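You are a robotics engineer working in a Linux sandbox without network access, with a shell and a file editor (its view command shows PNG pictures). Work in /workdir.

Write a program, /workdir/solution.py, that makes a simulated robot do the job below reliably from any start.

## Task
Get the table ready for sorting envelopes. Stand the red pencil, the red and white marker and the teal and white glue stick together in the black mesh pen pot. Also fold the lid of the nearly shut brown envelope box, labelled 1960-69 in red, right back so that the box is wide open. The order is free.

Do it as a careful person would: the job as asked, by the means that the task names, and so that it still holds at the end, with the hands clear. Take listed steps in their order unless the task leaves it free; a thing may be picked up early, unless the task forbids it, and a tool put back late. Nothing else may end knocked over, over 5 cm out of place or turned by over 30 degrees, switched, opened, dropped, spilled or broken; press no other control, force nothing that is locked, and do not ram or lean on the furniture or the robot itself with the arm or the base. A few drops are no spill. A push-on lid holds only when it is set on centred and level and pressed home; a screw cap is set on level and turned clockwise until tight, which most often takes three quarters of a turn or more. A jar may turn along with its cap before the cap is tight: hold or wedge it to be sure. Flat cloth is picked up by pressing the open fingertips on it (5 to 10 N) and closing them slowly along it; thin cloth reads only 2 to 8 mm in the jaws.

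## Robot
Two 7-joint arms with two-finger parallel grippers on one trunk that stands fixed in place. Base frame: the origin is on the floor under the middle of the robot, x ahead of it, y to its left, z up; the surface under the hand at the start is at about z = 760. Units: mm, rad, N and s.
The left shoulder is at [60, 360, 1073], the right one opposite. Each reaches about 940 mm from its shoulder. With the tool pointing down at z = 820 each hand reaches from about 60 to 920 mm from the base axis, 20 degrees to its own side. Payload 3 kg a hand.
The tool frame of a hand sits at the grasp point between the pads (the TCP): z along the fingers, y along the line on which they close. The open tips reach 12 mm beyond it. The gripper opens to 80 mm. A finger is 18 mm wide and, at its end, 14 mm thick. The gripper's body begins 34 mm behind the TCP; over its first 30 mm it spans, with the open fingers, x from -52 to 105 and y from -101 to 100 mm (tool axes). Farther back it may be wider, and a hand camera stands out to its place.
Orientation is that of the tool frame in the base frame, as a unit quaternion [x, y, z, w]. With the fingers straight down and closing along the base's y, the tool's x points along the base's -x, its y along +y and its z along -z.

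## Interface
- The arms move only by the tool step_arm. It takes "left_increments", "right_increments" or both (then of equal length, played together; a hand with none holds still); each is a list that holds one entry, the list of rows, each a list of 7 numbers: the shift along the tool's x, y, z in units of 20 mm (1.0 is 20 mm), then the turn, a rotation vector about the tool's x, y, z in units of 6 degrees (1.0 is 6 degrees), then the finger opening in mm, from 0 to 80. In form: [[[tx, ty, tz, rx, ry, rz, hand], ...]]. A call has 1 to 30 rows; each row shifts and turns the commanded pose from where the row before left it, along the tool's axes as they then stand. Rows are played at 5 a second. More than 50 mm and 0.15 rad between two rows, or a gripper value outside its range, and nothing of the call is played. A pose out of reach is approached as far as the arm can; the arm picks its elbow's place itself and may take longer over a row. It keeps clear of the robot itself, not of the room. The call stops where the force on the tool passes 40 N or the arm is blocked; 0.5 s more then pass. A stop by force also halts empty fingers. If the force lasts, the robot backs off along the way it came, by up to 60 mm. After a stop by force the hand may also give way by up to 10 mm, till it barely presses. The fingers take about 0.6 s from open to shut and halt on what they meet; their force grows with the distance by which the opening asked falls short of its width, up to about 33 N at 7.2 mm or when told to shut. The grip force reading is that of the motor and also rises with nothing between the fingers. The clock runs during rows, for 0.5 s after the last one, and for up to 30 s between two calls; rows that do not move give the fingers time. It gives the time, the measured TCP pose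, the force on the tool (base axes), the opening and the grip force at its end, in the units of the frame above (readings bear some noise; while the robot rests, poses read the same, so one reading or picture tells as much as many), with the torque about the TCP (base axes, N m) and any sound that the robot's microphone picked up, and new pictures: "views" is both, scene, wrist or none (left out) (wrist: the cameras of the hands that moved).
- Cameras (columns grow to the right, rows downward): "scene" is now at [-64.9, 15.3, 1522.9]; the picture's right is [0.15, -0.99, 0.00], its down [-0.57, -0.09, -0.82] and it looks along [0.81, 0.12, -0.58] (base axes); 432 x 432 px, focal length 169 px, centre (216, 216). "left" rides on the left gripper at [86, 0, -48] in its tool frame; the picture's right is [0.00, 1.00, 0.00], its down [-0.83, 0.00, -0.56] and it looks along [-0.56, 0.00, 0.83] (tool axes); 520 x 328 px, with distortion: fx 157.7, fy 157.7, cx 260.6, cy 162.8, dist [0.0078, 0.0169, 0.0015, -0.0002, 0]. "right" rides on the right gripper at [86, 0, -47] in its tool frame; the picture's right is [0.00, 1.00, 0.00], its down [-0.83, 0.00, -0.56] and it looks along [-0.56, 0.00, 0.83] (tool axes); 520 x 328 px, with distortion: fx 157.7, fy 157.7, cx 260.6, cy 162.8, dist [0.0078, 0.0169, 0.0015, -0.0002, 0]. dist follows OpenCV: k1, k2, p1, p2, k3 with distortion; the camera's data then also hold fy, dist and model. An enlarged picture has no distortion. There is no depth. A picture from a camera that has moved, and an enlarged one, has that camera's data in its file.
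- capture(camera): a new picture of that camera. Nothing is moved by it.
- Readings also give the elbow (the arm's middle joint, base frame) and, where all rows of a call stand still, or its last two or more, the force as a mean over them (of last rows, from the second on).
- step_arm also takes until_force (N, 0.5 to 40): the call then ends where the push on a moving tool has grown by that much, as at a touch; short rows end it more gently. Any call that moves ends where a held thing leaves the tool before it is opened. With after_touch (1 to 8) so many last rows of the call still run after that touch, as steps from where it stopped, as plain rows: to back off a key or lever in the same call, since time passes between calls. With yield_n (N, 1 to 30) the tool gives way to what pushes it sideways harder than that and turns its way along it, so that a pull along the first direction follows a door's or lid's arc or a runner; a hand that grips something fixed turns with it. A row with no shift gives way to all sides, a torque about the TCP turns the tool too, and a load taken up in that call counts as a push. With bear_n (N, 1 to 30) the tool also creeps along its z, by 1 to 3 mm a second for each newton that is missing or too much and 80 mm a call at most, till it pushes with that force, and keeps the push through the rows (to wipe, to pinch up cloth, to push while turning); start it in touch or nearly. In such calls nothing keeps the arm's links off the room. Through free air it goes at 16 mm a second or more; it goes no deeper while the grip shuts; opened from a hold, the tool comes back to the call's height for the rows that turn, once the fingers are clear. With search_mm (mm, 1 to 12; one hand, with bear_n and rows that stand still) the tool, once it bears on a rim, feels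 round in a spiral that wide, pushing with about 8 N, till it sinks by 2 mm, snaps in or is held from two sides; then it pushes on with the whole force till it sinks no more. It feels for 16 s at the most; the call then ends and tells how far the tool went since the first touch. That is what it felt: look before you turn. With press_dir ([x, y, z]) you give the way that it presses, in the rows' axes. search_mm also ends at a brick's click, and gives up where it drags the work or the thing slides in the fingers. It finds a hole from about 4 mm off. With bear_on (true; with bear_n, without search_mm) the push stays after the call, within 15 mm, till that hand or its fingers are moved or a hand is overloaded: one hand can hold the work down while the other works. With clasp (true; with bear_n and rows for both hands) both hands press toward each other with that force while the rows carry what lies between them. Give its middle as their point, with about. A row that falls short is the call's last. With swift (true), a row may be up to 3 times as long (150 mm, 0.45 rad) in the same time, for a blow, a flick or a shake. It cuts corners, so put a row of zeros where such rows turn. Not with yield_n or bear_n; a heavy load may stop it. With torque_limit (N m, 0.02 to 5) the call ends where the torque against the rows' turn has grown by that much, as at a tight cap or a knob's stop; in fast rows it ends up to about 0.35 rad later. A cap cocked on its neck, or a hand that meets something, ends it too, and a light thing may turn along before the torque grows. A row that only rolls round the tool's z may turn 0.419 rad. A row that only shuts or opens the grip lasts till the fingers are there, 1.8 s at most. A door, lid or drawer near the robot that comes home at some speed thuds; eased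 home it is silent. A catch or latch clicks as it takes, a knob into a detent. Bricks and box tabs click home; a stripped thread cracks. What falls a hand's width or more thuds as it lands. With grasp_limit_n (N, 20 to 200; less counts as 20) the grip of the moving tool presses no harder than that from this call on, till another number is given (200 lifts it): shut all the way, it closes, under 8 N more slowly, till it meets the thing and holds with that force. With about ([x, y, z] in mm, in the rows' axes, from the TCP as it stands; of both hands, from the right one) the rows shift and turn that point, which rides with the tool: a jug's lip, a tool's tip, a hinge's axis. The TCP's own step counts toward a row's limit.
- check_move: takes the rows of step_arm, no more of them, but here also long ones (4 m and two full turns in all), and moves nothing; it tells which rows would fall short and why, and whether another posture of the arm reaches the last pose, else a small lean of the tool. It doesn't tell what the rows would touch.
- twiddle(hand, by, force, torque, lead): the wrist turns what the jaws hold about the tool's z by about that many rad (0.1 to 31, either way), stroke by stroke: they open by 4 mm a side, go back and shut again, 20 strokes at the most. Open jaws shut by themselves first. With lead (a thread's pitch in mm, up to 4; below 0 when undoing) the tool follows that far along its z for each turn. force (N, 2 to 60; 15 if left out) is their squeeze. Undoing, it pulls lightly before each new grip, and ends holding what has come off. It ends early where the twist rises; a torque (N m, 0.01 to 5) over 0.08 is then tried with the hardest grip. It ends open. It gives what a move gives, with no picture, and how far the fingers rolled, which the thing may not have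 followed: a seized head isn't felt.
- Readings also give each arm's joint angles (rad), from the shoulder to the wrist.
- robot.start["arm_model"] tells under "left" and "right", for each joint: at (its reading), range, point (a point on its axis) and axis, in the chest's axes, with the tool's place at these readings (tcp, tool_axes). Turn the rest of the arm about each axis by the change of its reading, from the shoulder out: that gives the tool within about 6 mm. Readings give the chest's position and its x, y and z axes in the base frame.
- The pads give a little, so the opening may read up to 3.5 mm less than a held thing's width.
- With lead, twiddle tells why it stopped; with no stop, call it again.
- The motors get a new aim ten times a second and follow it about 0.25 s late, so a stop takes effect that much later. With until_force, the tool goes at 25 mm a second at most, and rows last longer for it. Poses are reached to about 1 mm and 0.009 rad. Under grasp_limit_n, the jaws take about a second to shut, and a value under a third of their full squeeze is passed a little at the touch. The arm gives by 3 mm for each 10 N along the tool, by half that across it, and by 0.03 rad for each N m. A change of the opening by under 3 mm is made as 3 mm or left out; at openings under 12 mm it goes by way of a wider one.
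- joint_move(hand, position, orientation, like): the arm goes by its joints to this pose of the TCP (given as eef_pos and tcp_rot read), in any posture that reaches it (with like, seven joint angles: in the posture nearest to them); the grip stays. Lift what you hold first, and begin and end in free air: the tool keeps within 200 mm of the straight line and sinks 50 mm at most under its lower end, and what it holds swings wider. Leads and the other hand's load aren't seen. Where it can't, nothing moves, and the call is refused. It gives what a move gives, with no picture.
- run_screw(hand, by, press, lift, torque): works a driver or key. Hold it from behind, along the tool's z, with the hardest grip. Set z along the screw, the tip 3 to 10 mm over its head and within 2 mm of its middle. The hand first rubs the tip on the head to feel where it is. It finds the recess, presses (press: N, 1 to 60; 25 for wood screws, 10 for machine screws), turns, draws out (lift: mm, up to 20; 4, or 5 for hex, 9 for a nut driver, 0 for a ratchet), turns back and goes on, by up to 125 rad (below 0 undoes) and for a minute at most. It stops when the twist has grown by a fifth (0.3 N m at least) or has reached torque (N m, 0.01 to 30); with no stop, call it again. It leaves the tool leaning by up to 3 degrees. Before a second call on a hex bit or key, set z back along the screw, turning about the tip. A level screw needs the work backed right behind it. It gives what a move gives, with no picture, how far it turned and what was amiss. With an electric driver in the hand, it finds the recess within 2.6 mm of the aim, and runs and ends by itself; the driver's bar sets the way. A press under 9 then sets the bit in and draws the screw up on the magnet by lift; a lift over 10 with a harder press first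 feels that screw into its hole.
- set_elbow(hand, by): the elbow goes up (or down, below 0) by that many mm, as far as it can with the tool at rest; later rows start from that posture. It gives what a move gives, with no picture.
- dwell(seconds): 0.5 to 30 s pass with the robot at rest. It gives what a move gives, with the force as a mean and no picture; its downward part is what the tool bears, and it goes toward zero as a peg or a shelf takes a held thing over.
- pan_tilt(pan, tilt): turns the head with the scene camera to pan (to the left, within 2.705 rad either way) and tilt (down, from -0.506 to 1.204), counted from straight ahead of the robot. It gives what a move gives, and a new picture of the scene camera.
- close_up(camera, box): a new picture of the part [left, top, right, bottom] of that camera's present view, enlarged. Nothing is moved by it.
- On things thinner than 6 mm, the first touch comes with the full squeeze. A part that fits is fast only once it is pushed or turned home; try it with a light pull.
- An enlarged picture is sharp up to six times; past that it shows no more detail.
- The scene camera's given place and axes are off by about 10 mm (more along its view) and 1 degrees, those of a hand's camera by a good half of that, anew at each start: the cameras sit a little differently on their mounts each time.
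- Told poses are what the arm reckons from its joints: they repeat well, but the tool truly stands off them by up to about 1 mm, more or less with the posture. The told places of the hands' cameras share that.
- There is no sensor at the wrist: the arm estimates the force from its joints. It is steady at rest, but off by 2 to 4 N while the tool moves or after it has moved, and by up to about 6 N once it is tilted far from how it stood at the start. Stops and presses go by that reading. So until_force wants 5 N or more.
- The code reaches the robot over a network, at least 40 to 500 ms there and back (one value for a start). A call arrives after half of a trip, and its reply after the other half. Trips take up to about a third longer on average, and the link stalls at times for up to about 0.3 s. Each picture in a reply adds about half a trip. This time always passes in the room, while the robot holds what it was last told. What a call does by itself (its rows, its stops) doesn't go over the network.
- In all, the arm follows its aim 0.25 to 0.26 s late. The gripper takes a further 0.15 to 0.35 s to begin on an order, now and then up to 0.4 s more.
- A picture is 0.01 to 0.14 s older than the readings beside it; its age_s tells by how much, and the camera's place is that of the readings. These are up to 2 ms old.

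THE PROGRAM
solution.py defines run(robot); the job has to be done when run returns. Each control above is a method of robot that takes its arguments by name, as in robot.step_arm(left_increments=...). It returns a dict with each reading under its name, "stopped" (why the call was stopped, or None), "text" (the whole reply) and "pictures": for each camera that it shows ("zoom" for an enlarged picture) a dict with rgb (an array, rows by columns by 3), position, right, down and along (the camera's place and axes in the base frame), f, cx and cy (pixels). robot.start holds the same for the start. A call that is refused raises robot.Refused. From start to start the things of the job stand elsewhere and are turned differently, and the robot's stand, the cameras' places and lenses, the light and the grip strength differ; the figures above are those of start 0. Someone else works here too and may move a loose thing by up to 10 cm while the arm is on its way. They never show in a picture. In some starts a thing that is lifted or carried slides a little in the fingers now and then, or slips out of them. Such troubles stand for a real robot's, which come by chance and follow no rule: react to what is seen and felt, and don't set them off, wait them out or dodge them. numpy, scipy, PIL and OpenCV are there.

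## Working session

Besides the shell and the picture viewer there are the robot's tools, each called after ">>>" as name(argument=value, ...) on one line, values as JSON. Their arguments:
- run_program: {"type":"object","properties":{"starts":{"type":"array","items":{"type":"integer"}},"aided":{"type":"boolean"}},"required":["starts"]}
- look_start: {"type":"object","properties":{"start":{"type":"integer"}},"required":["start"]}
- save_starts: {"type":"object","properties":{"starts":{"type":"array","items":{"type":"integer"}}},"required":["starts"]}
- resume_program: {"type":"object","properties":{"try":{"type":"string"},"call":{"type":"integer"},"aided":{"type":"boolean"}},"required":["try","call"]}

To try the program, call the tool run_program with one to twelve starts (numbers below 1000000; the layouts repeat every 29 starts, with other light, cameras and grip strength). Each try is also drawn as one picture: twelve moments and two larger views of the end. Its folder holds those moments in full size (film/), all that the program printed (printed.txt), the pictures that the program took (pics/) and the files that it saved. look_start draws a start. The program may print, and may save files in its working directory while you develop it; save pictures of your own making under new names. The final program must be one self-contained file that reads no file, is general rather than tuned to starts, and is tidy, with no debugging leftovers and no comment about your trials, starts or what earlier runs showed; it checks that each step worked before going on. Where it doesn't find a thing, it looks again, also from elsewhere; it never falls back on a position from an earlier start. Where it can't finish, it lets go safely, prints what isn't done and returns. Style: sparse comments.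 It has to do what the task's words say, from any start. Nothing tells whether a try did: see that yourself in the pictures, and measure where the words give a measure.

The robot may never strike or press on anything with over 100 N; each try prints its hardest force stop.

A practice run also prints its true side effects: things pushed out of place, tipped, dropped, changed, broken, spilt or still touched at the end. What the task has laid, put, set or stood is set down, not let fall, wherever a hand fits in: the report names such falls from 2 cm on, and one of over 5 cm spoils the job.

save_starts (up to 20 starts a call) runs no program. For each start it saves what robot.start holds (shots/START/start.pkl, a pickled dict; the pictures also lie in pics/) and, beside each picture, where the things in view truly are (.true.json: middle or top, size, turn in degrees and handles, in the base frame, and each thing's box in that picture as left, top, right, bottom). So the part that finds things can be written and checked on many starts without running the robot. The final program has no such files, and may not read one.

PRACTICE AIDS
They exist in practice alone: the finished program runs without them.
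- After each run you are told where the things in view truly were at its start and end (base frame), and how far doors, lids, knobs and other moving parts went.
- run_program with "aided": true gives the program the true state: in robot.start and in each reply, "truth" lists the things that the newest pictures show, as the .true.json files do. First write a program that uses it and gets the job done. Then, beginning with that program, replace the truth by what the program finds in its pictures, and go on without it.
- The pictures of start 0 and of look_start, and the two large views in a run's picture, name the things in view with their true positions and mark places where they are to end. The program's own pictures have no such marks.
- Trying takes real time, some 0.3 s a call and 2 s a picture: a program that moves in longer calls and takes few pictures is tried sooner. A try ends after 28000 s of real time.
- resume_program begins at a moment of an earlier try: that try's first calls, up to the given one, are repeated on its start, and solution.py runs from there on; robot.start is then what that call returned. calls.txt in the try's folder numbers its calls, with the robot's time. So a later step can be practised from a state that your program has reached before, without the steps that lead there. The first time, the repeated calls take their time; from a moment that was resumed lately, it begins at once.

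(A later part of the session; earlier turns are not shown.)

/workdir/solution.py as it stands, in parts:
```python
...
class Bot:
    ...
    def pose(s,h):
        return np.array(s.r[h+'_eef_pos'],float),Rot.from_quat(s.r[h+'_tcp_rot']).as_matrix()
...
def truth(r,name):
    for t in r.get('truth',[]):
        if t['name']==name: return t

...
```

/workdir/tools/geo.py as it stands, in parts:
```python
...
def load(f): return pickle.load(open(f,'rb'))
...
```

View /workdir/view/m.png

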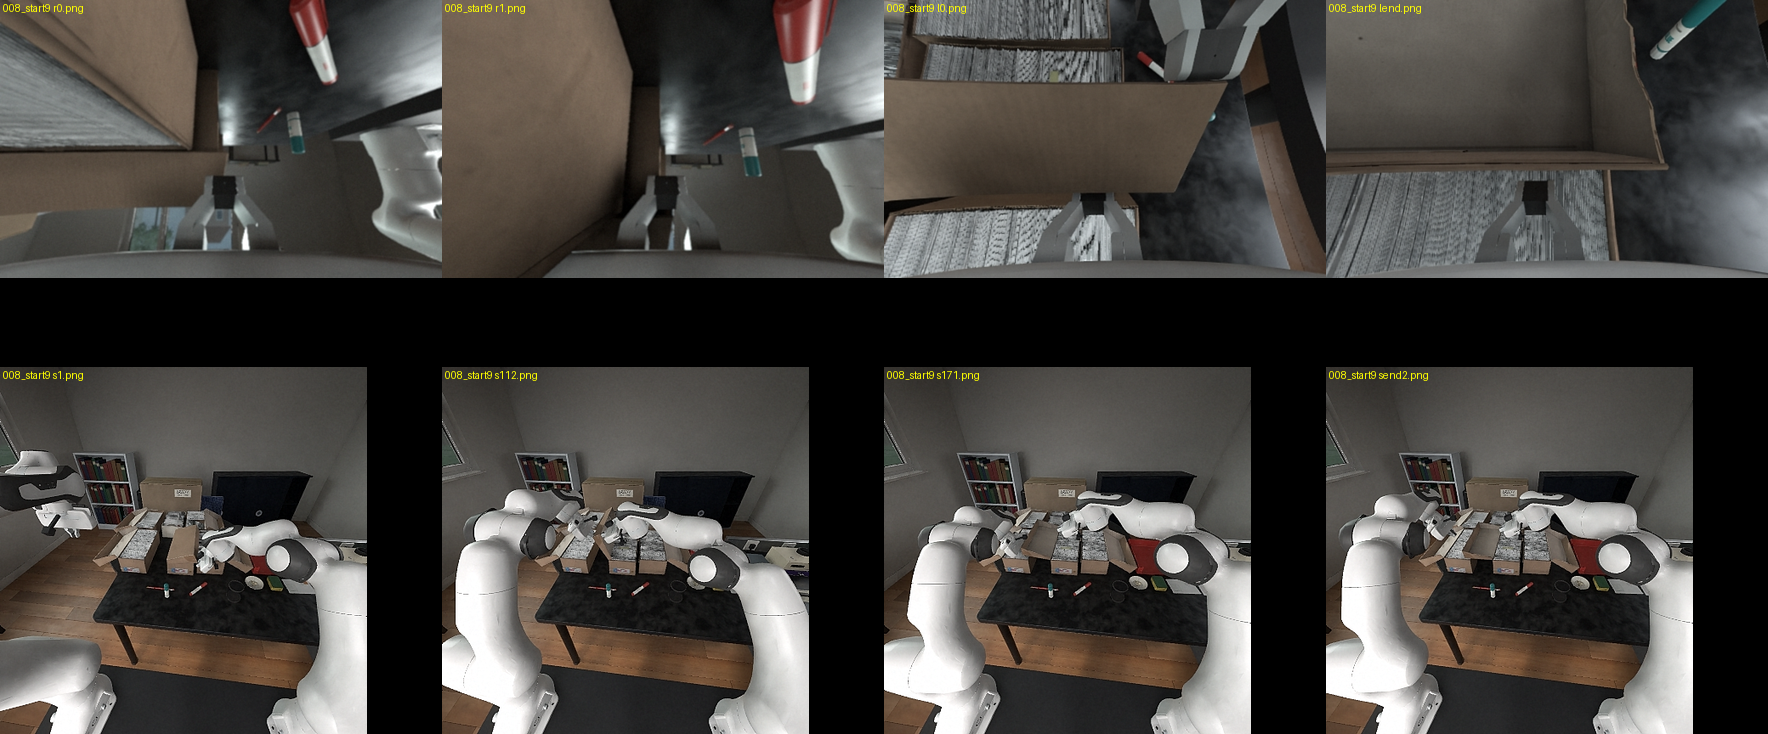

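```bash
cd /workdir && cat > src/a_core.py <<'EOF'
"""Stand the glue stick, marker and pencil in the pen pot and fold back the envelope box's lid."""
from dataclasses import dataclass

import cv2
import numpy as np
from scipy import ndimage
from scipy.optimize import least_squares
from scipy.spatial.transform import Rotation

X, Y, Z = np.eye(3)
TABLE = 760.0
SAFE_Z = 1060.0


class Trouble(Exception):
    """A step did not work out."""


def unit(v):
    v = np.asarray(v, float)
    return v / np.linalg.norm(v, axis=-1, keepdims=True)


def norm(v):
    return np.linalg.norm(v, axis=-1)


def heading(angle):
    return np.stack([np.cos(angle), np.sin(angle), np.zeros_like(angle)], -1)


def at_height(p, z):
    return np.array([p[0], p[1], z], float)


def frame(z, x):
    """Tool axes with the fingers along z and the camera on the side of x."""
    z = unit(z)
    x = unit(x - np.dot(x, z) * z)
    return np.column_stack([x, np.cross(z, x), z])


def turn(axis, angle):
    return Rotation.from_rotvec(unit(axis) * angle).as_matrix()


def rotvec(matrix):
    return Rotation.from_matrix(matrix).as_rotvec()


def slanted(azimuth, tilt, camera_up):
    """Tool axes that point down and, by the tilt, towards the azimuth."""
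    w = heading(azimuth)
    x = w * np.cos(tilt) + Z * np.sin(tilt)
    return frame(w * np.sin(tilt) - Z * np.cos(tilt), x if camera_up else -x)


DOWN = frame(-Z, -X)


# ---------------------------------------------------------------- arms

class Chain:
    """Kinematics of one arm, for many postures at once."""

    def __init__(self, model, chest):
        self.zero = np.array(model["at"])
        self.low, self.high = np.array(model["range"]).T
        self.point = np.array(model["point"]) + chest
        self.axis = unit(model["axis"])
        self.tcp = np.array(model["tcp"]) + chest
        self.tool = frame(model["tool_axes"][2], np.array(model["tool_axes"][0]))
        self.skew = np.array([np.cross(np.eye(3), a) for a in self.axis])

    def forward(self, q):
        """Tool places, tool axes, joint places and joint axes."""
        rot, shift = np.tile(np.eye(3), (len(q), 1, 1)), np.zeros((len(q), 3))
        points, axes = np.empty((2, len(q), 7, 3))
        for j, k in enumerate(self.skew):
            points[:, j], axes[:, j] = rot @ self.point[j] + shift, rot @ self.axis[j]
            a = (q[:, j] - self.zero[j])[:, None, None]
            rot = rot @ (np.eye(3) + np.sin(a) * k + (1 - np.cos(a)) * (k @ k))
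            shift = points[:, j] - rot @ self.point[j]
        return rot @ self.tcp + shift, rot @ self.tool, points, axes

    def room(self, q):
        return np.minimum(q - self.low, self.high - q)

    def inverse(self, pos, rot, q, steps=45):
        """Postures near q that keep off the joint limits, and how far they miss."""
        for step in range(steps + 1):
            tcp, tool, points, axes = self.forward(q)
            miss = np.hstack([(pos - tcp) / 300, rotvec(rot @ tool.transpose(0, 2, 1))])
            if step == steps:
                return q, 300 * norm(miss)
            jac_t = np.concatenate([np.cross(axes, tcp[:, None] - points) / 300, axes], 2)
            jac = jac_t.transpose(0, 2, 1)
            room = self.room(q)
            ease = 0.1 * np.sign(self.low + self.high - 2 * q) * np.exp(-room / 0.3) * (step < steps - 5)
            weighted = jac_t * np.clip((room - 0.05) / 0.15, 0.02, 1)[..., None]
            rest = miss[..., None] - jac @ ease[..., None]
            dq = (weighted @ np.linalg.solve(jac @ weighted + 1e-3 * np.eye(6), rest))[..., 0] + ease
            dq *= np.minimum(1, 0.4 / (np.abs(dq).max(1, keepdims=True) + 1e-9))
            q = np.clip(q + dq, self.low + 0.05, self.high - 0.05)


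class Arm:
    def __init__(self, robot, state, name):
        self.robot, self.state, self.name = robot, state, name
        self.side = 1 if name == "left" else -1
        self.chain = Chain(robot.start["arm_model"][name], np.array(state["chest position"]))
        self.opening = 80.0
        self.camera_error = np.zeros(6)

    @property
    def pos(self):
        return np.array(self.state[self.name + "_eef_pos"], float)

    @property
    def rot(self):
        return Rotation.from_quat(self.state[self.name + "_tcp_rot"]).as_matrix()

    @property
    def joints(self):
        return np.array(self.state[self.name + "_joint angles"], float)

    @property
    def gap(self):
        return self.state[self.name + "_finger_gap"]

    def postures(self, poses):
        """For each pose an elbow-up posture and its joints' least room (below 0: out of reach)."""
        chain, rolls = self.chain, (-2.8, -0.8, 1.2)
        pos = np.repeat([p for p, _ in poses], len(rolls), 0)
        rot = np.repeat([r for _, r in poses], len(rolls), 0)
        wrist = pos - 207 * rot[:, :, 2] - chain.point[0]
        q = np.tile([0, 0.2, 0, 1.9, 0, 1.2, 0], (len(pos), 1))
        q[:, 0] = np.arctan2(wrist[:, 1], wrist[:, 0]) * chain.axis[0, 2]
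        q[:, 6] = np.tile(rolls, len(poses))
        q, miss = chain.inverse(pos, rot, q)
        room = chain.room(q)
        room[:, 3] = np.minimum(room[:, 3], 1.5 * (q[:, 3] - 0.55))
        good = (miss < 1.5) & (chain.forward(q)[2][:, 3, 2] > chain.point[0, 2] + 80)
        room = np.where(good, room.min(1), -1).reshape(len(poses), -1)
        best = room.argmax(1)
        return q.reshape(len(poses), -1, 7)[np.arange(len(poses)), best], room.max(1)

    def rows(self, way, mm, rad):
        pos, rot, rows = self.pos, self.rot, []
        for to_pos, to_rot in way:
            spin = rotvec(rot.T @ to_rot)
            n = int(max(norm(to_pos - pos) / mm, norm(spin) / rad)) + 1
            for _ in range(n):
                shift = rot.T @ (to_pos - pos) / n
                rows.append([*(shift / 20).tolist(), *(np.degrees(spin / n) / 6).tolist(), float(self.opening)])
                rot = rot @ Rotation.from_rotvec(spin / n).as_matrix()
            pos = to_pos
        return rows

    def play(self, rows, **options):
        """Plays rows and tells why they were stopped, if they were."""
        for i in range(0, len(rows), 30):
            reply = self.robot.step_arm(**{self.name + "_increments": [rows[i:i + 30]]}, views="none", **options)
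            self.state.update(reply)
            if reply["stopped"]:
                return reply["stopped"]
        return None

    def reaches(self, way):
        rows = self.rows(way, 400, 1.0)
        try:
            reply = self.robot.check_move(**{self.name + "_increments": [rows]})
        except self.robot.Refused:
            return False
        return "every row is in reach" in reply["text"]

    def move(self, way, mm=40, rad=0.12):
        stopped = self.play(self.rows(way, mm, rad))
        if stopped:
            raise Trouble(f"the {self.name} arm was stopped: {stopped}")
        pos, rot = way[-1]
        if norm(self.pos - pos) > 6 or norm(rotvec(self.rot.T @ rot)) > 0.06:
            raise Trouble(f"the {self.name} arm fell short")

    def feel(self, pos, rot, force=6.0):
        """Moves slowly and tells whether a touch ended the move."""
        return bool(self.play(self.rows([(pos, rot)], 5, 0.04), until_force=force))

    def grip(self, opening, **options):
        self.opening = opening
        self.play([[0.0] * 6 + [float(opening)]] * 2, **options)

    def rise(self, z=SAFE_Z):
        if self.pos[2] < z - 5:
            self.play(self.rows([(at_height(self.pos, z), self.rot)], 40, 0.12))

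    def route(self, pos, rot, q):
        """A straight way that turns the tool as the joints would on their way to q."""
        start = self.joints
        shares = np.linspace(0, 1, int(np.abs(q - start).max() / 0.7) + 2)[1:-1]
        if not len(shares):
            return [(pos, rot)]
        turned = self.chain.forward(start + shares[:, None] * (q - start))[1]
        return [(self.pos + s * (pos - self.pos), r) for s, r in zip(shares, turned)] + [(pos, rot)]

    def swing(self, pos, rot, q):
        try:
            self.state.update(self.robot.joint_move(
                hand=self.name, position=pos.tolist(), like=q.tolist(),
                orientation=Rotation.from_matrix(rot).as_quat().tolist()))
        except self.robot.Refused as why:
            raise Trouble(f"the {self.name} arm cannot get there: {why}") from why

    def travel(self, pos, rot, height=SAFE_Z):
        """Up, across in a good posture, and down to the pose."""
        above = at_height(pos, max(pos[2], height))
        q, room = self.postures([(pos, rot)])
        if room[0] < 0:
            raise Trouble(f"out of the {self.name} arm's reach")
        q = self.chain.inverse(above, rot, q, 20)[0][0]
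        self.rise(height)
        self.swing(above, rot, q)
        self.move([(pos, rot)])

    def park(self):
        home = np.array([360.0, 520.0 * self.side, 1200.0])
        if norm(self.pos - home) > 20:
            self.travel(home, DOWN)
EOF
cat > src/dev.py <<'EOF'

import pickle as _pk
from PIL import Image as _Im
class Dev:
    """development wrapper: logs calls and saves pictures with their data"""
    def __init__(s,robot):
        s._r=robot; s.start=robot.start; s.Refused=robot.Refused; s.n=0; s.truth={}; s.state={}; s.tag=''
        s._note(robot.start,'start',{})
    def _note(s,r,name,kw):
        for t in r.get('truth',[]) or []:
            s.truth[t['name']]=t
        s.state.update({k:v for k,v in r.items() if k not in('pictures','text','truth')})
        for c,p in (r.get('pictures') or {}).items():
            d=dict(p); d['state']=dict(s.state); d['truth']=r.get('truth'); d['cam']=kw.get('camera',c); d['box']=kw.get('box')
            ok,buf=cv2.imencode('.png',p['rgb'][...,::-1]); d['rgb']=None; d['png']=buf.tobytes()
            d['err']={k:v.camera_error.copy() for k,v in getattr(s,'arms',{}).items()}
            _pk.dump(d,open(f"p{s.n:03d}_{d['cam']}{'_z' if c=='zoom' else ''}_{s.tag}.pkl",'wb'))
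        if r.get('stopped'): print(f'   [{s.n}] {name} stopped:',r['stopped'])
        for k in r:
            if 'sound' in k or 'heard' in k: print(f'   [{s.n}] {k}',r[k])
    def __getattr__(s,name):
        f=getattr(s._r,name)
        def call(**kw):
            s.n+=1
            try: r=f(**kw)
            except s.Refused as e:
                print(f'   [{s.n}] {name} refused:',e); raise
            s._note(r,name,kw)
            if name=='check_move' and 'every row is in reach' not in r['text']: print(f'   [{s.n}] check:',r['text'][:300].replace('\n',' / '))
            return r
        return call
EOF
cat > src/e4.py <<'EOF'
def run(robot):
    robot=Dev(robot)
    np.set_printoptions(precision=1,suppress=True)
    st=dict(robot.start)
    L,R=Arm(robot,st,'left'),Arm(robot,st,'right')
    def T(n,cam='scene',tag=''):
        robot.tag=tag
        robot.capture(camera=cam); t=robot.truth[n]; print(tag,n,t['centre'],t['yaw'],t['tilt'],t['foot_top_z']); return t
    L.park(); R.park()
    robot.pan_tilt(pan=0.0,tilt=0.85)
    def arm_for(poses):
        sc=[a.postures(poses)[1].min() for a in (L,R)]
        print(sc); return (L,R)[int(np.argmax(sc))]
    g=np.array(T('glue stick')['centre']); pot=np.array(T('pen pot')['centre'])
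    a=arm_for([(at_height(g,853),DOWN),(at_height(pot,853),DOWN)])
    a.travel(at_height(g,930),DOWN); g=np.array(T('glue stick',a.name,'hover')['centre'])
    a.move([(at_height(g,930),DOWN),(at_height(g,853),DOWN)]); a.grip(0); print('gap',a.gap)
    a.move([(at_height(g,985),DOWN)]); T('glue stick',a.name,'lift')
    a.move([(at_height(pot,985),DOWN)]); pot=np.array(T('pen pot',a.name,'over')['centre']); T('glue stick',a.name,'over'); print('gap',a.gap)
    Rt=turn(Y,-np.radians(7.5))@DOWN
    a.move([(at_height(pot,985)+5*X,Rt),(at_height(pot,885)+5*X,Rt)])
    print(a.feel(at_height(pot,845)+5*X,Rt),a.pos,st[a.name+'_wrist_force']); T('glue stick',a.name,'down')
    a.grip(a.gap+6); print(a.gap); T('glue stick',a.name,'open')
    a.rise(950); T('glue stick',a.name,'up'); T('pen pot',a.name,'up'); a.park()
    for name,off,back,w,al in (('marker pen',[-16,0,0],20,18,35),('pencil',[0,-23,0],24,8,35)):
        t=T(name); c=np.array(t['centre']); ln=t['size'][0]; al=np.radians(al)
        best=None
        for a in (L,R):
            for yaw in (t['yaw'],t['yaw']+180):
                Rp=slanted(np.radians(yaw+180),al,True)
                Rq=slanted(-a.side*np.pi/2,np.pi/2-al,False)
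                s=a.postures([(c,Rp),(at_height(pot,890),Rq)])[1].min()
                if best is None or s>best[0]: best=(s,a,yaw,Rp,Rq)
        s,a,yaw,Rp,Rq=best; print(s,a.name,yaw)
        u=heading(np.radians(yaw))
        def gp(c):
            grasp=c+u*(ln/2-back)
            zt=TABLE+15+0.5
            return at_height(grasp+u*(zt-c[2])*np.tan(al)*0.3,zt)
        a.grip(w+30)
        a.travel(gp(c)+[0,0,80],Rp); t=T(name,a.name,'hover'); c=np.array(t['centre'])
        p=gp(c)
        a.move([(p+[0,0,80],Rp),(p+[0,0,10],Rp)])
        print('touch',a.feel(p-[0,0,6],Rp,5),a.pos,st[a.name+'_wrist_force'])
        a.move([(p,Rp)]); print(a.pos,st[a.name+'_wrist_force'])
        a.grip(0); print('gap',a.gap,st[a.name+'_gripper_force']); T(name,a.name,'shut')
        bottom=Rp.T@(c-u*ln/2-a.pos); print('bottom in tool',bottom)
        a.rise(900); t=T(name,a.name,'lift'); print('gap',a.gap, 'centre in tool',a.rot.T@(t['centre']-a.pos))
        pot=np.array(T('pen pot')['centre'])
        tgt=at_height(pot,763)+off-Rq@bottom
        q=a.postures([(tgt,Rq)])[0][0]
        way=a.route(tgt+[0,0,150],Rq,q); print('reach',a.reaches(way+[(tgt,Rq)]))
        a.rise(1000)
        a.move(a.route(tgt+[0,0,150],Rq,q)); t=T(name,a.name,'over'); print('gap',a.gap,'centre in tool',a.rot.T@(t['centre']-a.pos)); T('pen pot','scene','over')
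        a.move([(tgt+[0,0,115],Rq)]); T(name,a.name,'over2')
        print(a.feel(tgt-[0,0,10],Rq),a.pos-tgt,st[a.name+'_wrist_force']); T(name,a.name,'down')
        a.grip(w+14); T(name,a.name,'open')
        a.move([(a.pos-40*Rq[:,2]+[0,0,30],Rq)]); T(name,a.name,'away')
        a.travel(at_height(pot,1000)+80*Y*a.side*-0+[60,0,0],DOWN); T(name,a.name,'top')
        a.park()
    for n in ('glue stick','marker pen','pencil','pen pot'): T(n)
EOF
cat src/a_core.py src/dev.py src/e4.py > solution.py
cat > tools/pm.py <<'EOF'
# montage of pickled pictures: pm.py cols scale files...
import sys,pickle,cv2,numpy as np
cols,sc=int(sys.argv[1]),float(sys.argv[2])
ims=[]
for f in sys.argv[3:]:
    if f.endswith('.pkl'):
        d=pickle.load(open(f,'rb')); im=cv2.imdecode(np.frombuffer(d['png'],np.uint8),1)
    else: im=cv2.imread(f)
    im=cv2.resize(im,None,fx=sc,fy=sc,interpolation=cv2.INTER_CUBIC if sc>1 else cv2.INTER_AREA)
    p=f.split('/')
    cv2.putText(im,(p[1][4:] if len(p)>2 else '')+' '+p[-1][:-4],(3,12),0,0.42,(0,255,255),1,cv2.LINE_AA); ims.append(im)
w=max(i.shape[1] for i in ims);h=max(i.shape[0] for i in ims)
W=np.zeros((h*((len(ims)+cols-1)//cols),w*cols,3),np.uint8)
for i,im in enumerate(ims): W[h*(i//cols):h*(i//cols)+im.shape[0],w*(i%cols):w*(i%cols)+im.shape[1]]=im
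cv2.imwrite('view/m.png',W)
EOF
```

```text
(no output)
```

>>> run_program(starts=[0], aided=true)

```text
start 0: the program crashed; ended at 0 s after 0 calls; force stops 0; side effects: none; picture: runs/009_start0/film.png
truly, at the start (base frame, mm): glue stick middle [501.0, 443.0, 808.0], turned -95.0 degrees; pen pot middle [446.0, -254.0, 809.0], turned -67.0 degrees; marker pen middle [446.0, -26.0, 769.0], turned 79.0 degrees; pencil middle [419.0, 183.0, 764.0], turned 53.0 degrees; sixties envelope box lid middle [839.0, 85.0, 907.0], turned to 18.2 degrees (shut 0.0, open 178.0); first-day cover stack middle [695.0, -88.0, 820.0], turned -88.0 degrees; first-day cover stack middle [706.0, -88.0, 820.0], turned -88.0 degrees; first-day cover stack middle [721.0, -87.0, 820.0], turned -88.0 degrees; first-day cover stack middle [736.0, -87.0, 820.0], turned -88.0 degrees; first-day cover stack middle [749.0, -86.0, 820.0], turned -88.0 degrees; first-day cover stack middle [761.0, -86.0, 820.0], turned -88.0 degrees; first-day cover stack middle [775.0, -86.0, 820.0], turned -88.0 degrees; first-day cover stack middle [788.0, -85.0, 820.0], turned -88.0 degrees; first-day cover middle [795.0, -85.0, 821.0], turned -88.0 degrees; first-day cover stack middle [802.0, -85.0, 820.0], turned -88.0 degrees
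truly, at the end (base frame, mm): glue stick middle [501.0, 443.0, 808.0], turned -95.0 degrees; pen pot middle [446.0, -254.0, 809.0], turned -67.0 degrees; marker pen middle [446.0, -26.0, 769.0], turned 79.0 degrees; pencil middle [419.0, 183.0, 764.0], turned 53.0 degrees; sixties envelope box lid middle [839.0, 85.0, 907.0], turned to 18.2 degrees (shut 0.0, open 178.0); first-day cover stack middle [695.0, -88.0, 820.0], turned -88.0 degrees; first-day cover stack middle [706.0, -88.0, 820.0], turned -88.0 degrees; first-day cover stack middle [721.0, -87.0, 820.0], turned -88.0 degrees; first-day cover stack middle [736.0, -87.0, 820.0], turned -88.0 degrees; first-day cover stack middle [749.0, -86.0, 820.0], turned -88.0 degrees; first-day cover stack middle [761.0, -86.0, 820.0], turned -88.0 degrees; first-day cover stack middle [775.0, -86.0, 820.0], turned -88.0 degrees; first-day cover stack middle [788.0, -85.0, 820.0], turned -88.0 degrees; first-day cover middle [795.0, -85.0, 821.0], turned -88.0 degrees; first-day cover stack middle [802.0, -85.0, 820.0], turned -88.0 degrees
truly, parts that move: sixties envelope box lid turns from 0 (shut) to 178 (open) degrees: 18.2 at the start, 18.2 to 18.2 on the way, 18.2 at the end
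Traceback (most recent call last):
  File "solution.py", line 261, in run
    robot=Dev(robot)
  File "solution.py", line 236, in __init__
    s._note(robot.start,'start',{})
    ~~~~~~~^^^^^^^^^^^^^^^^^^^^^^^^
  File "solution.py", line 244, in _note
    d['err']={k:v.camera_error.copy() for k,v in getattr(s,'arms',{}).items()}
                                                 ^^^^^^^^^^^^^^^^^^^^^^^^^^
AttributeError: 'function' object has no attribute 'items'
```

```bash
cd /workdir && sed -i "s/s.state={}; s.tag=''/s.state={}; s.tag=''; s.arms={}/" src/dev.py && cat src/a_core.py src/dev.py src/e4.py > solution.py
```

```text
(no output)
```

>>> run_program(starts=[0], aided=true)

```text
start 0: the program ran to its end; ended at 118 s after 98 calls; force stops 0; side effects: none; picture: runs/010_start0/film.png
truly, at the start (base frame, mm): glue stick middle [501.0, 443.0, 808.0], turned -95.0 degrees; pen pot middle [446.0, -254.0, 809.0], turned -67.0 degrees; marker pen middle [446.0, -26.0, 769.0], turned 79.0 degrees; pencil middle [419.0, 183.0, 764.0], turned 53.0 degrees; sixties envelope box lid middle [839.0, 85.0, 907.0], turned to 18.2 degrees (shut 0.0, open 178.0); first-day cover stack middle [695.0, -88.0, 820.0], turned -88.0 degrees; first-day cover stack middle [706.0, -88.0, 820.0], turned -88.0 degrees; first-day cover stack middle [721.0, -87.0, 820.0], turned -88.0 degrees; first-day cover stack middle [736.0, -87.0, 820.0], turned -88.0 degrees; first-day cover stack middle [749.0, -86.0, 820.0], turned -88.0 degrees; first-day cover stack middle [761.0, -86.0, 820.0], turned -88.0 degrees; first-day cover stack middle [775.0, -86.0, 820.0], turned -88.0 degrees; first-day cover stack middle [788.0, -85.0, 820.0], turned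 -88.0 degrees; first-day cover middle [795.0, -85.0, 821.0], turned -88.0 degrees; first-day cover stack middle [802.0, -85.0, 820.0], turned -88.0 degrees
truly, at the end (base frame, mm): glue stick middle [463.0, -253.0, 812.0], turned -94.0 degrees; pen pot middle [446.0, -254.0, 809.0], turned -67.0 degrees; marker pen middle [429.0, -251.0, 831.0], turned -93.0 degrees; pencil middle [501.0, 128.0, 764.0], turned 51.0 degrees; sixties envelope box lid middle [839.0, 85.0, 907.0], turned to 18.2 degrees (shut 0.0, open 178.0)
truly, parts that move: sixties envelope box lid turns from 0 (shut) to 178 (open) degrees: 18.2 at the start, 18.2 to 18.2 on the way, 18.2 at the end
9.0]
bottom in tool [90.7  0.1 71.8]
lift marker pen [446.0, -25.0, 893.0] 79.0 2 [883.0, 902.0]
gap 16.0 centre in tool [35.8  0.3 32.5]
 pen pot [446.0, -254.0, 809.0] -67.0 0 [760.0, 858.0]
reach True
over marker pen [431.0, -254.0, 980.0] 167.0 90 [912.0, 1047.0]
gap 16.0 centre in tool [36.6  0.4 33.2]
over pen pot [446.0, -254.0, 809.0] -67.0 0 [760.0, 858.0]
over2 marker pen [430.0, -253.0, 945.0] 170.0 90 [877.0, 1012.0]
   [49] step_arm stopped: stopped in row 25 (left hand): the force on the tool changed by as much as was asked; the commanded pose now lies on the row's line, as far along as the tool got
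True [-0.4  0.   2.3] [-1.6, -0.1, 0.3]
down marker pen [429.0, -252.0, 832.0] 126.0 89 [764.0, 899.0]
open marker pen [429.0, -251.0, 831.0] -93.0 90 [764.0, 899.0]
away marker pen [429.0, -251.0, 831.0] -93.0 90 [764.0, 899.0]
top marker pen [429.0, -251.0, 831.0] -93.0 90 [764.0, 899.0]
 pencil [419.0, 183.0, 764.0] 53.0 0 [760.0, 768.0]
0.5701918591805826 left 53.0
hover pencil [419.0, 183.0, 764.0] 53.0 0 [760.0, 768.0]
   [68] step_arm stopped: stopped in row 4 (left hand): the force on the tool changed by as much as was asked; the commanded pose now lies on the row's line, as far along as the tool got
touch True [457.5 235.3 775.7] [0.2, 0.1, 0.3]
[457.3 234.1 775.8] [-0.8, 0.3, 0.0]
gap 0.0 26.0
shut pencil [501.0, 128.0, 764.0] 51.0 126 [758.0, 769.0]
bottom in tool [116.   -0.2  95.6]
lift pencil [501.0, 128.0, 764.0] 51.0 126 [758.0, 769.0]
gap 0.0 centre in tool [-29.7 -97.  145.6]
 pen pot [446.0, -254.0, 809.0] -67.0 0 [760.0, 858.0]
reach True
over pencil [501.0, 128.0, 764.0] 51.0 126 [758.0, 769.0]
gap 0.0 centre in tool [ 470.4   55.9 -150.9]
over pen pot [446.0, -254.0, 809.0] -67.0 0 [760.0, 858.0]
over2 pencil [501.0, 128.0, 764.0] 51.0 126 [758.0, 769.0]
   [82] step_arm stopped: stopped in row 26 (left hand): the force on the tool changed by as much as was asked; the commanded pose now lies on the row's line, as far along as the tool got
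True [ 0.3  1.4 -7. ] [-1.9, 0.6, 1.9]
down pencil [501.0, 128.0, 764.0] 51.0 126 [758.0, 769.0]
open pencil [501.0, 128.0, 764.0] 51.0 126 [758.0, 769.0]
away pencil [501.0, 128.0, 764.0] 51.0 126 [758.0, 769.0]
top pencil [501.0, 128.0, 764.0] 51.0 126 [758.0, 769.0]
 glue stick [463.0, -253.0, 812.0] -94.0 0 [764.0, 861.0]
 marker pen [429.0, -251.0, 831.0] -93.0 90 [764.0, 899.0]
 pencil [501.0, 128.0, 764.0] 51.0 126 [758.0, 769.0]
 pen pot [446.0, -254.0, 809.0] -67.0 0 [760.0, 858.0]
```

```bash
cd /workdir && head -32 runs/010_start0/printed.txt | cut -c1-130; ls runs/010_start0/*.pkl | xargs -n1 basename | tr '\n' ' '; cd runs/010_start0; F=$(ls p*left_hover* p*left_over* p*left_top* p*left_shut* p*left_down* | sort | head -12 | sed 's#^#runs/010_start0/#'); cd ../..; python3 tools/pm.py 4 0.9 $F
```

```text
 glue stick [501.0, 443.0, 808.0] -95.0 0 [760.0, 857.0]
 pen pot [446.0, -254.0, 809.0] -67.0 0 [760.0, 858.0]
[np.float64(0.4655143263746595), np.float64(-1.0)]
hover glue stick [501.0, 443.0, 808.0] -95.0 0 [760.0, 857.0]
gap 24.2
lift glue stick [501.0, 443.0, 941.0] -94.0 1 [892.0, 990.0]
over pen pot [446.0, -254.0, 809.0] -67.0 0 [760.0, 858.0]
over glue stick [445.0, -254.0, 941.0] -94.0 1 [893.0, 990.0]
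gap 24.2
   [19] step_arm stopped: stopped in row 8 (left hand): the force on the tool changed by as much as was asked; the commanded pose 
True [ 451.3 -254.2  857. ] [-1.2, 1.2, -1.5]
down glue stick [457.0, -254.0, 814.0] -94.0 8 [764.0, 864.0]
30.0
open glue stick [463.0, -253.0, 812.0] -94.0 0 [764.0, 861.0]
up glue stick [463.0, -253.0, 812.0] -94.0 0 [764.0, 861.0]
up pen pot [446.0, -254.0, 809.0] -67.0 0 [760.0, 858.0]
 marker pen [446.0, -26.0, 769.0] 79.0 0 [760.0, 778.0]
0.9749492362708425 left 259.0
hover marker pen [446.0, -26.0, 769.0] 79.0 0 [760.0, 778.0]
   [35] step_arm stopped: stopped in row 4 (left hand): the force on the tool changed by as much as was asked; the commanded pose 
touch True [436.7 -74.9 775.9] [-2.5, -0.2, -1.1]
[436.5 -73.9 775.8] [-2.1, -0.4, 0.8]
gap 16.0 33.0
shut marker pen [446.0, -26.0, 769.0] 79.0 2 [760.0, 779.0]
bottom in tool [90.7  0.1 71.8]
lift marker pen [446.0, -25.0, 893.0] 79.0 2 [883.0, 902.0]
gap 16.0 centre in tool [35.8  0.3 32.5]
 pen pot [446.0, -254.0, 809.0] -67.0 0 [760.0, 858.0]
reach True
over marker pen [431.0, -254.0, 980.0] 167.0 90 [912.0, 1047.0]
gap 16.0 centre in tool [36.6  0.4 33.2]
over pen pot [446.0, -254.0, 809.0] -67.0 0 [760.0, 858.0]
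p000_left_.pkl p000_right_.pkl p000_scene_.pkl p005_scene_.pkl p006_scene_.pkl p007_scene_.pkl p010_left_hover.pkl p014_left_lift.pkl p016_left_over.pkl p017_left_over.pkl p020_left_down.pkl p022_left_open.pkl p024_left_up.pkl p025_left_up.pkl p029_scene_.pkl p033_left_hover.pkl p038_left_shut.pkl p040_left_lift.pkl p041_scene_.pkl p045_left_over.pkl p046_scene_over.pkl p048_left_over2.pkl p050_left_down.pkl p052_left_open.pkl p054_left_away.pkl p058_left_top.pkl p062_scene_.pkl p066_left_hover.pkl p071_left_shut.pkl p073_left_lift.pkl p074_scene_.pkl p078_left_over.pkl p079_scene_over.pkl p081_left_over2.pkl p083_left_down.pkl p085_left_open.pkl p087_left_away.pkl p091_left_top.pkl p095_scene_.pkl p096_scene_.pkl p097_scene_.pkl p098_scene_.pkl 
```

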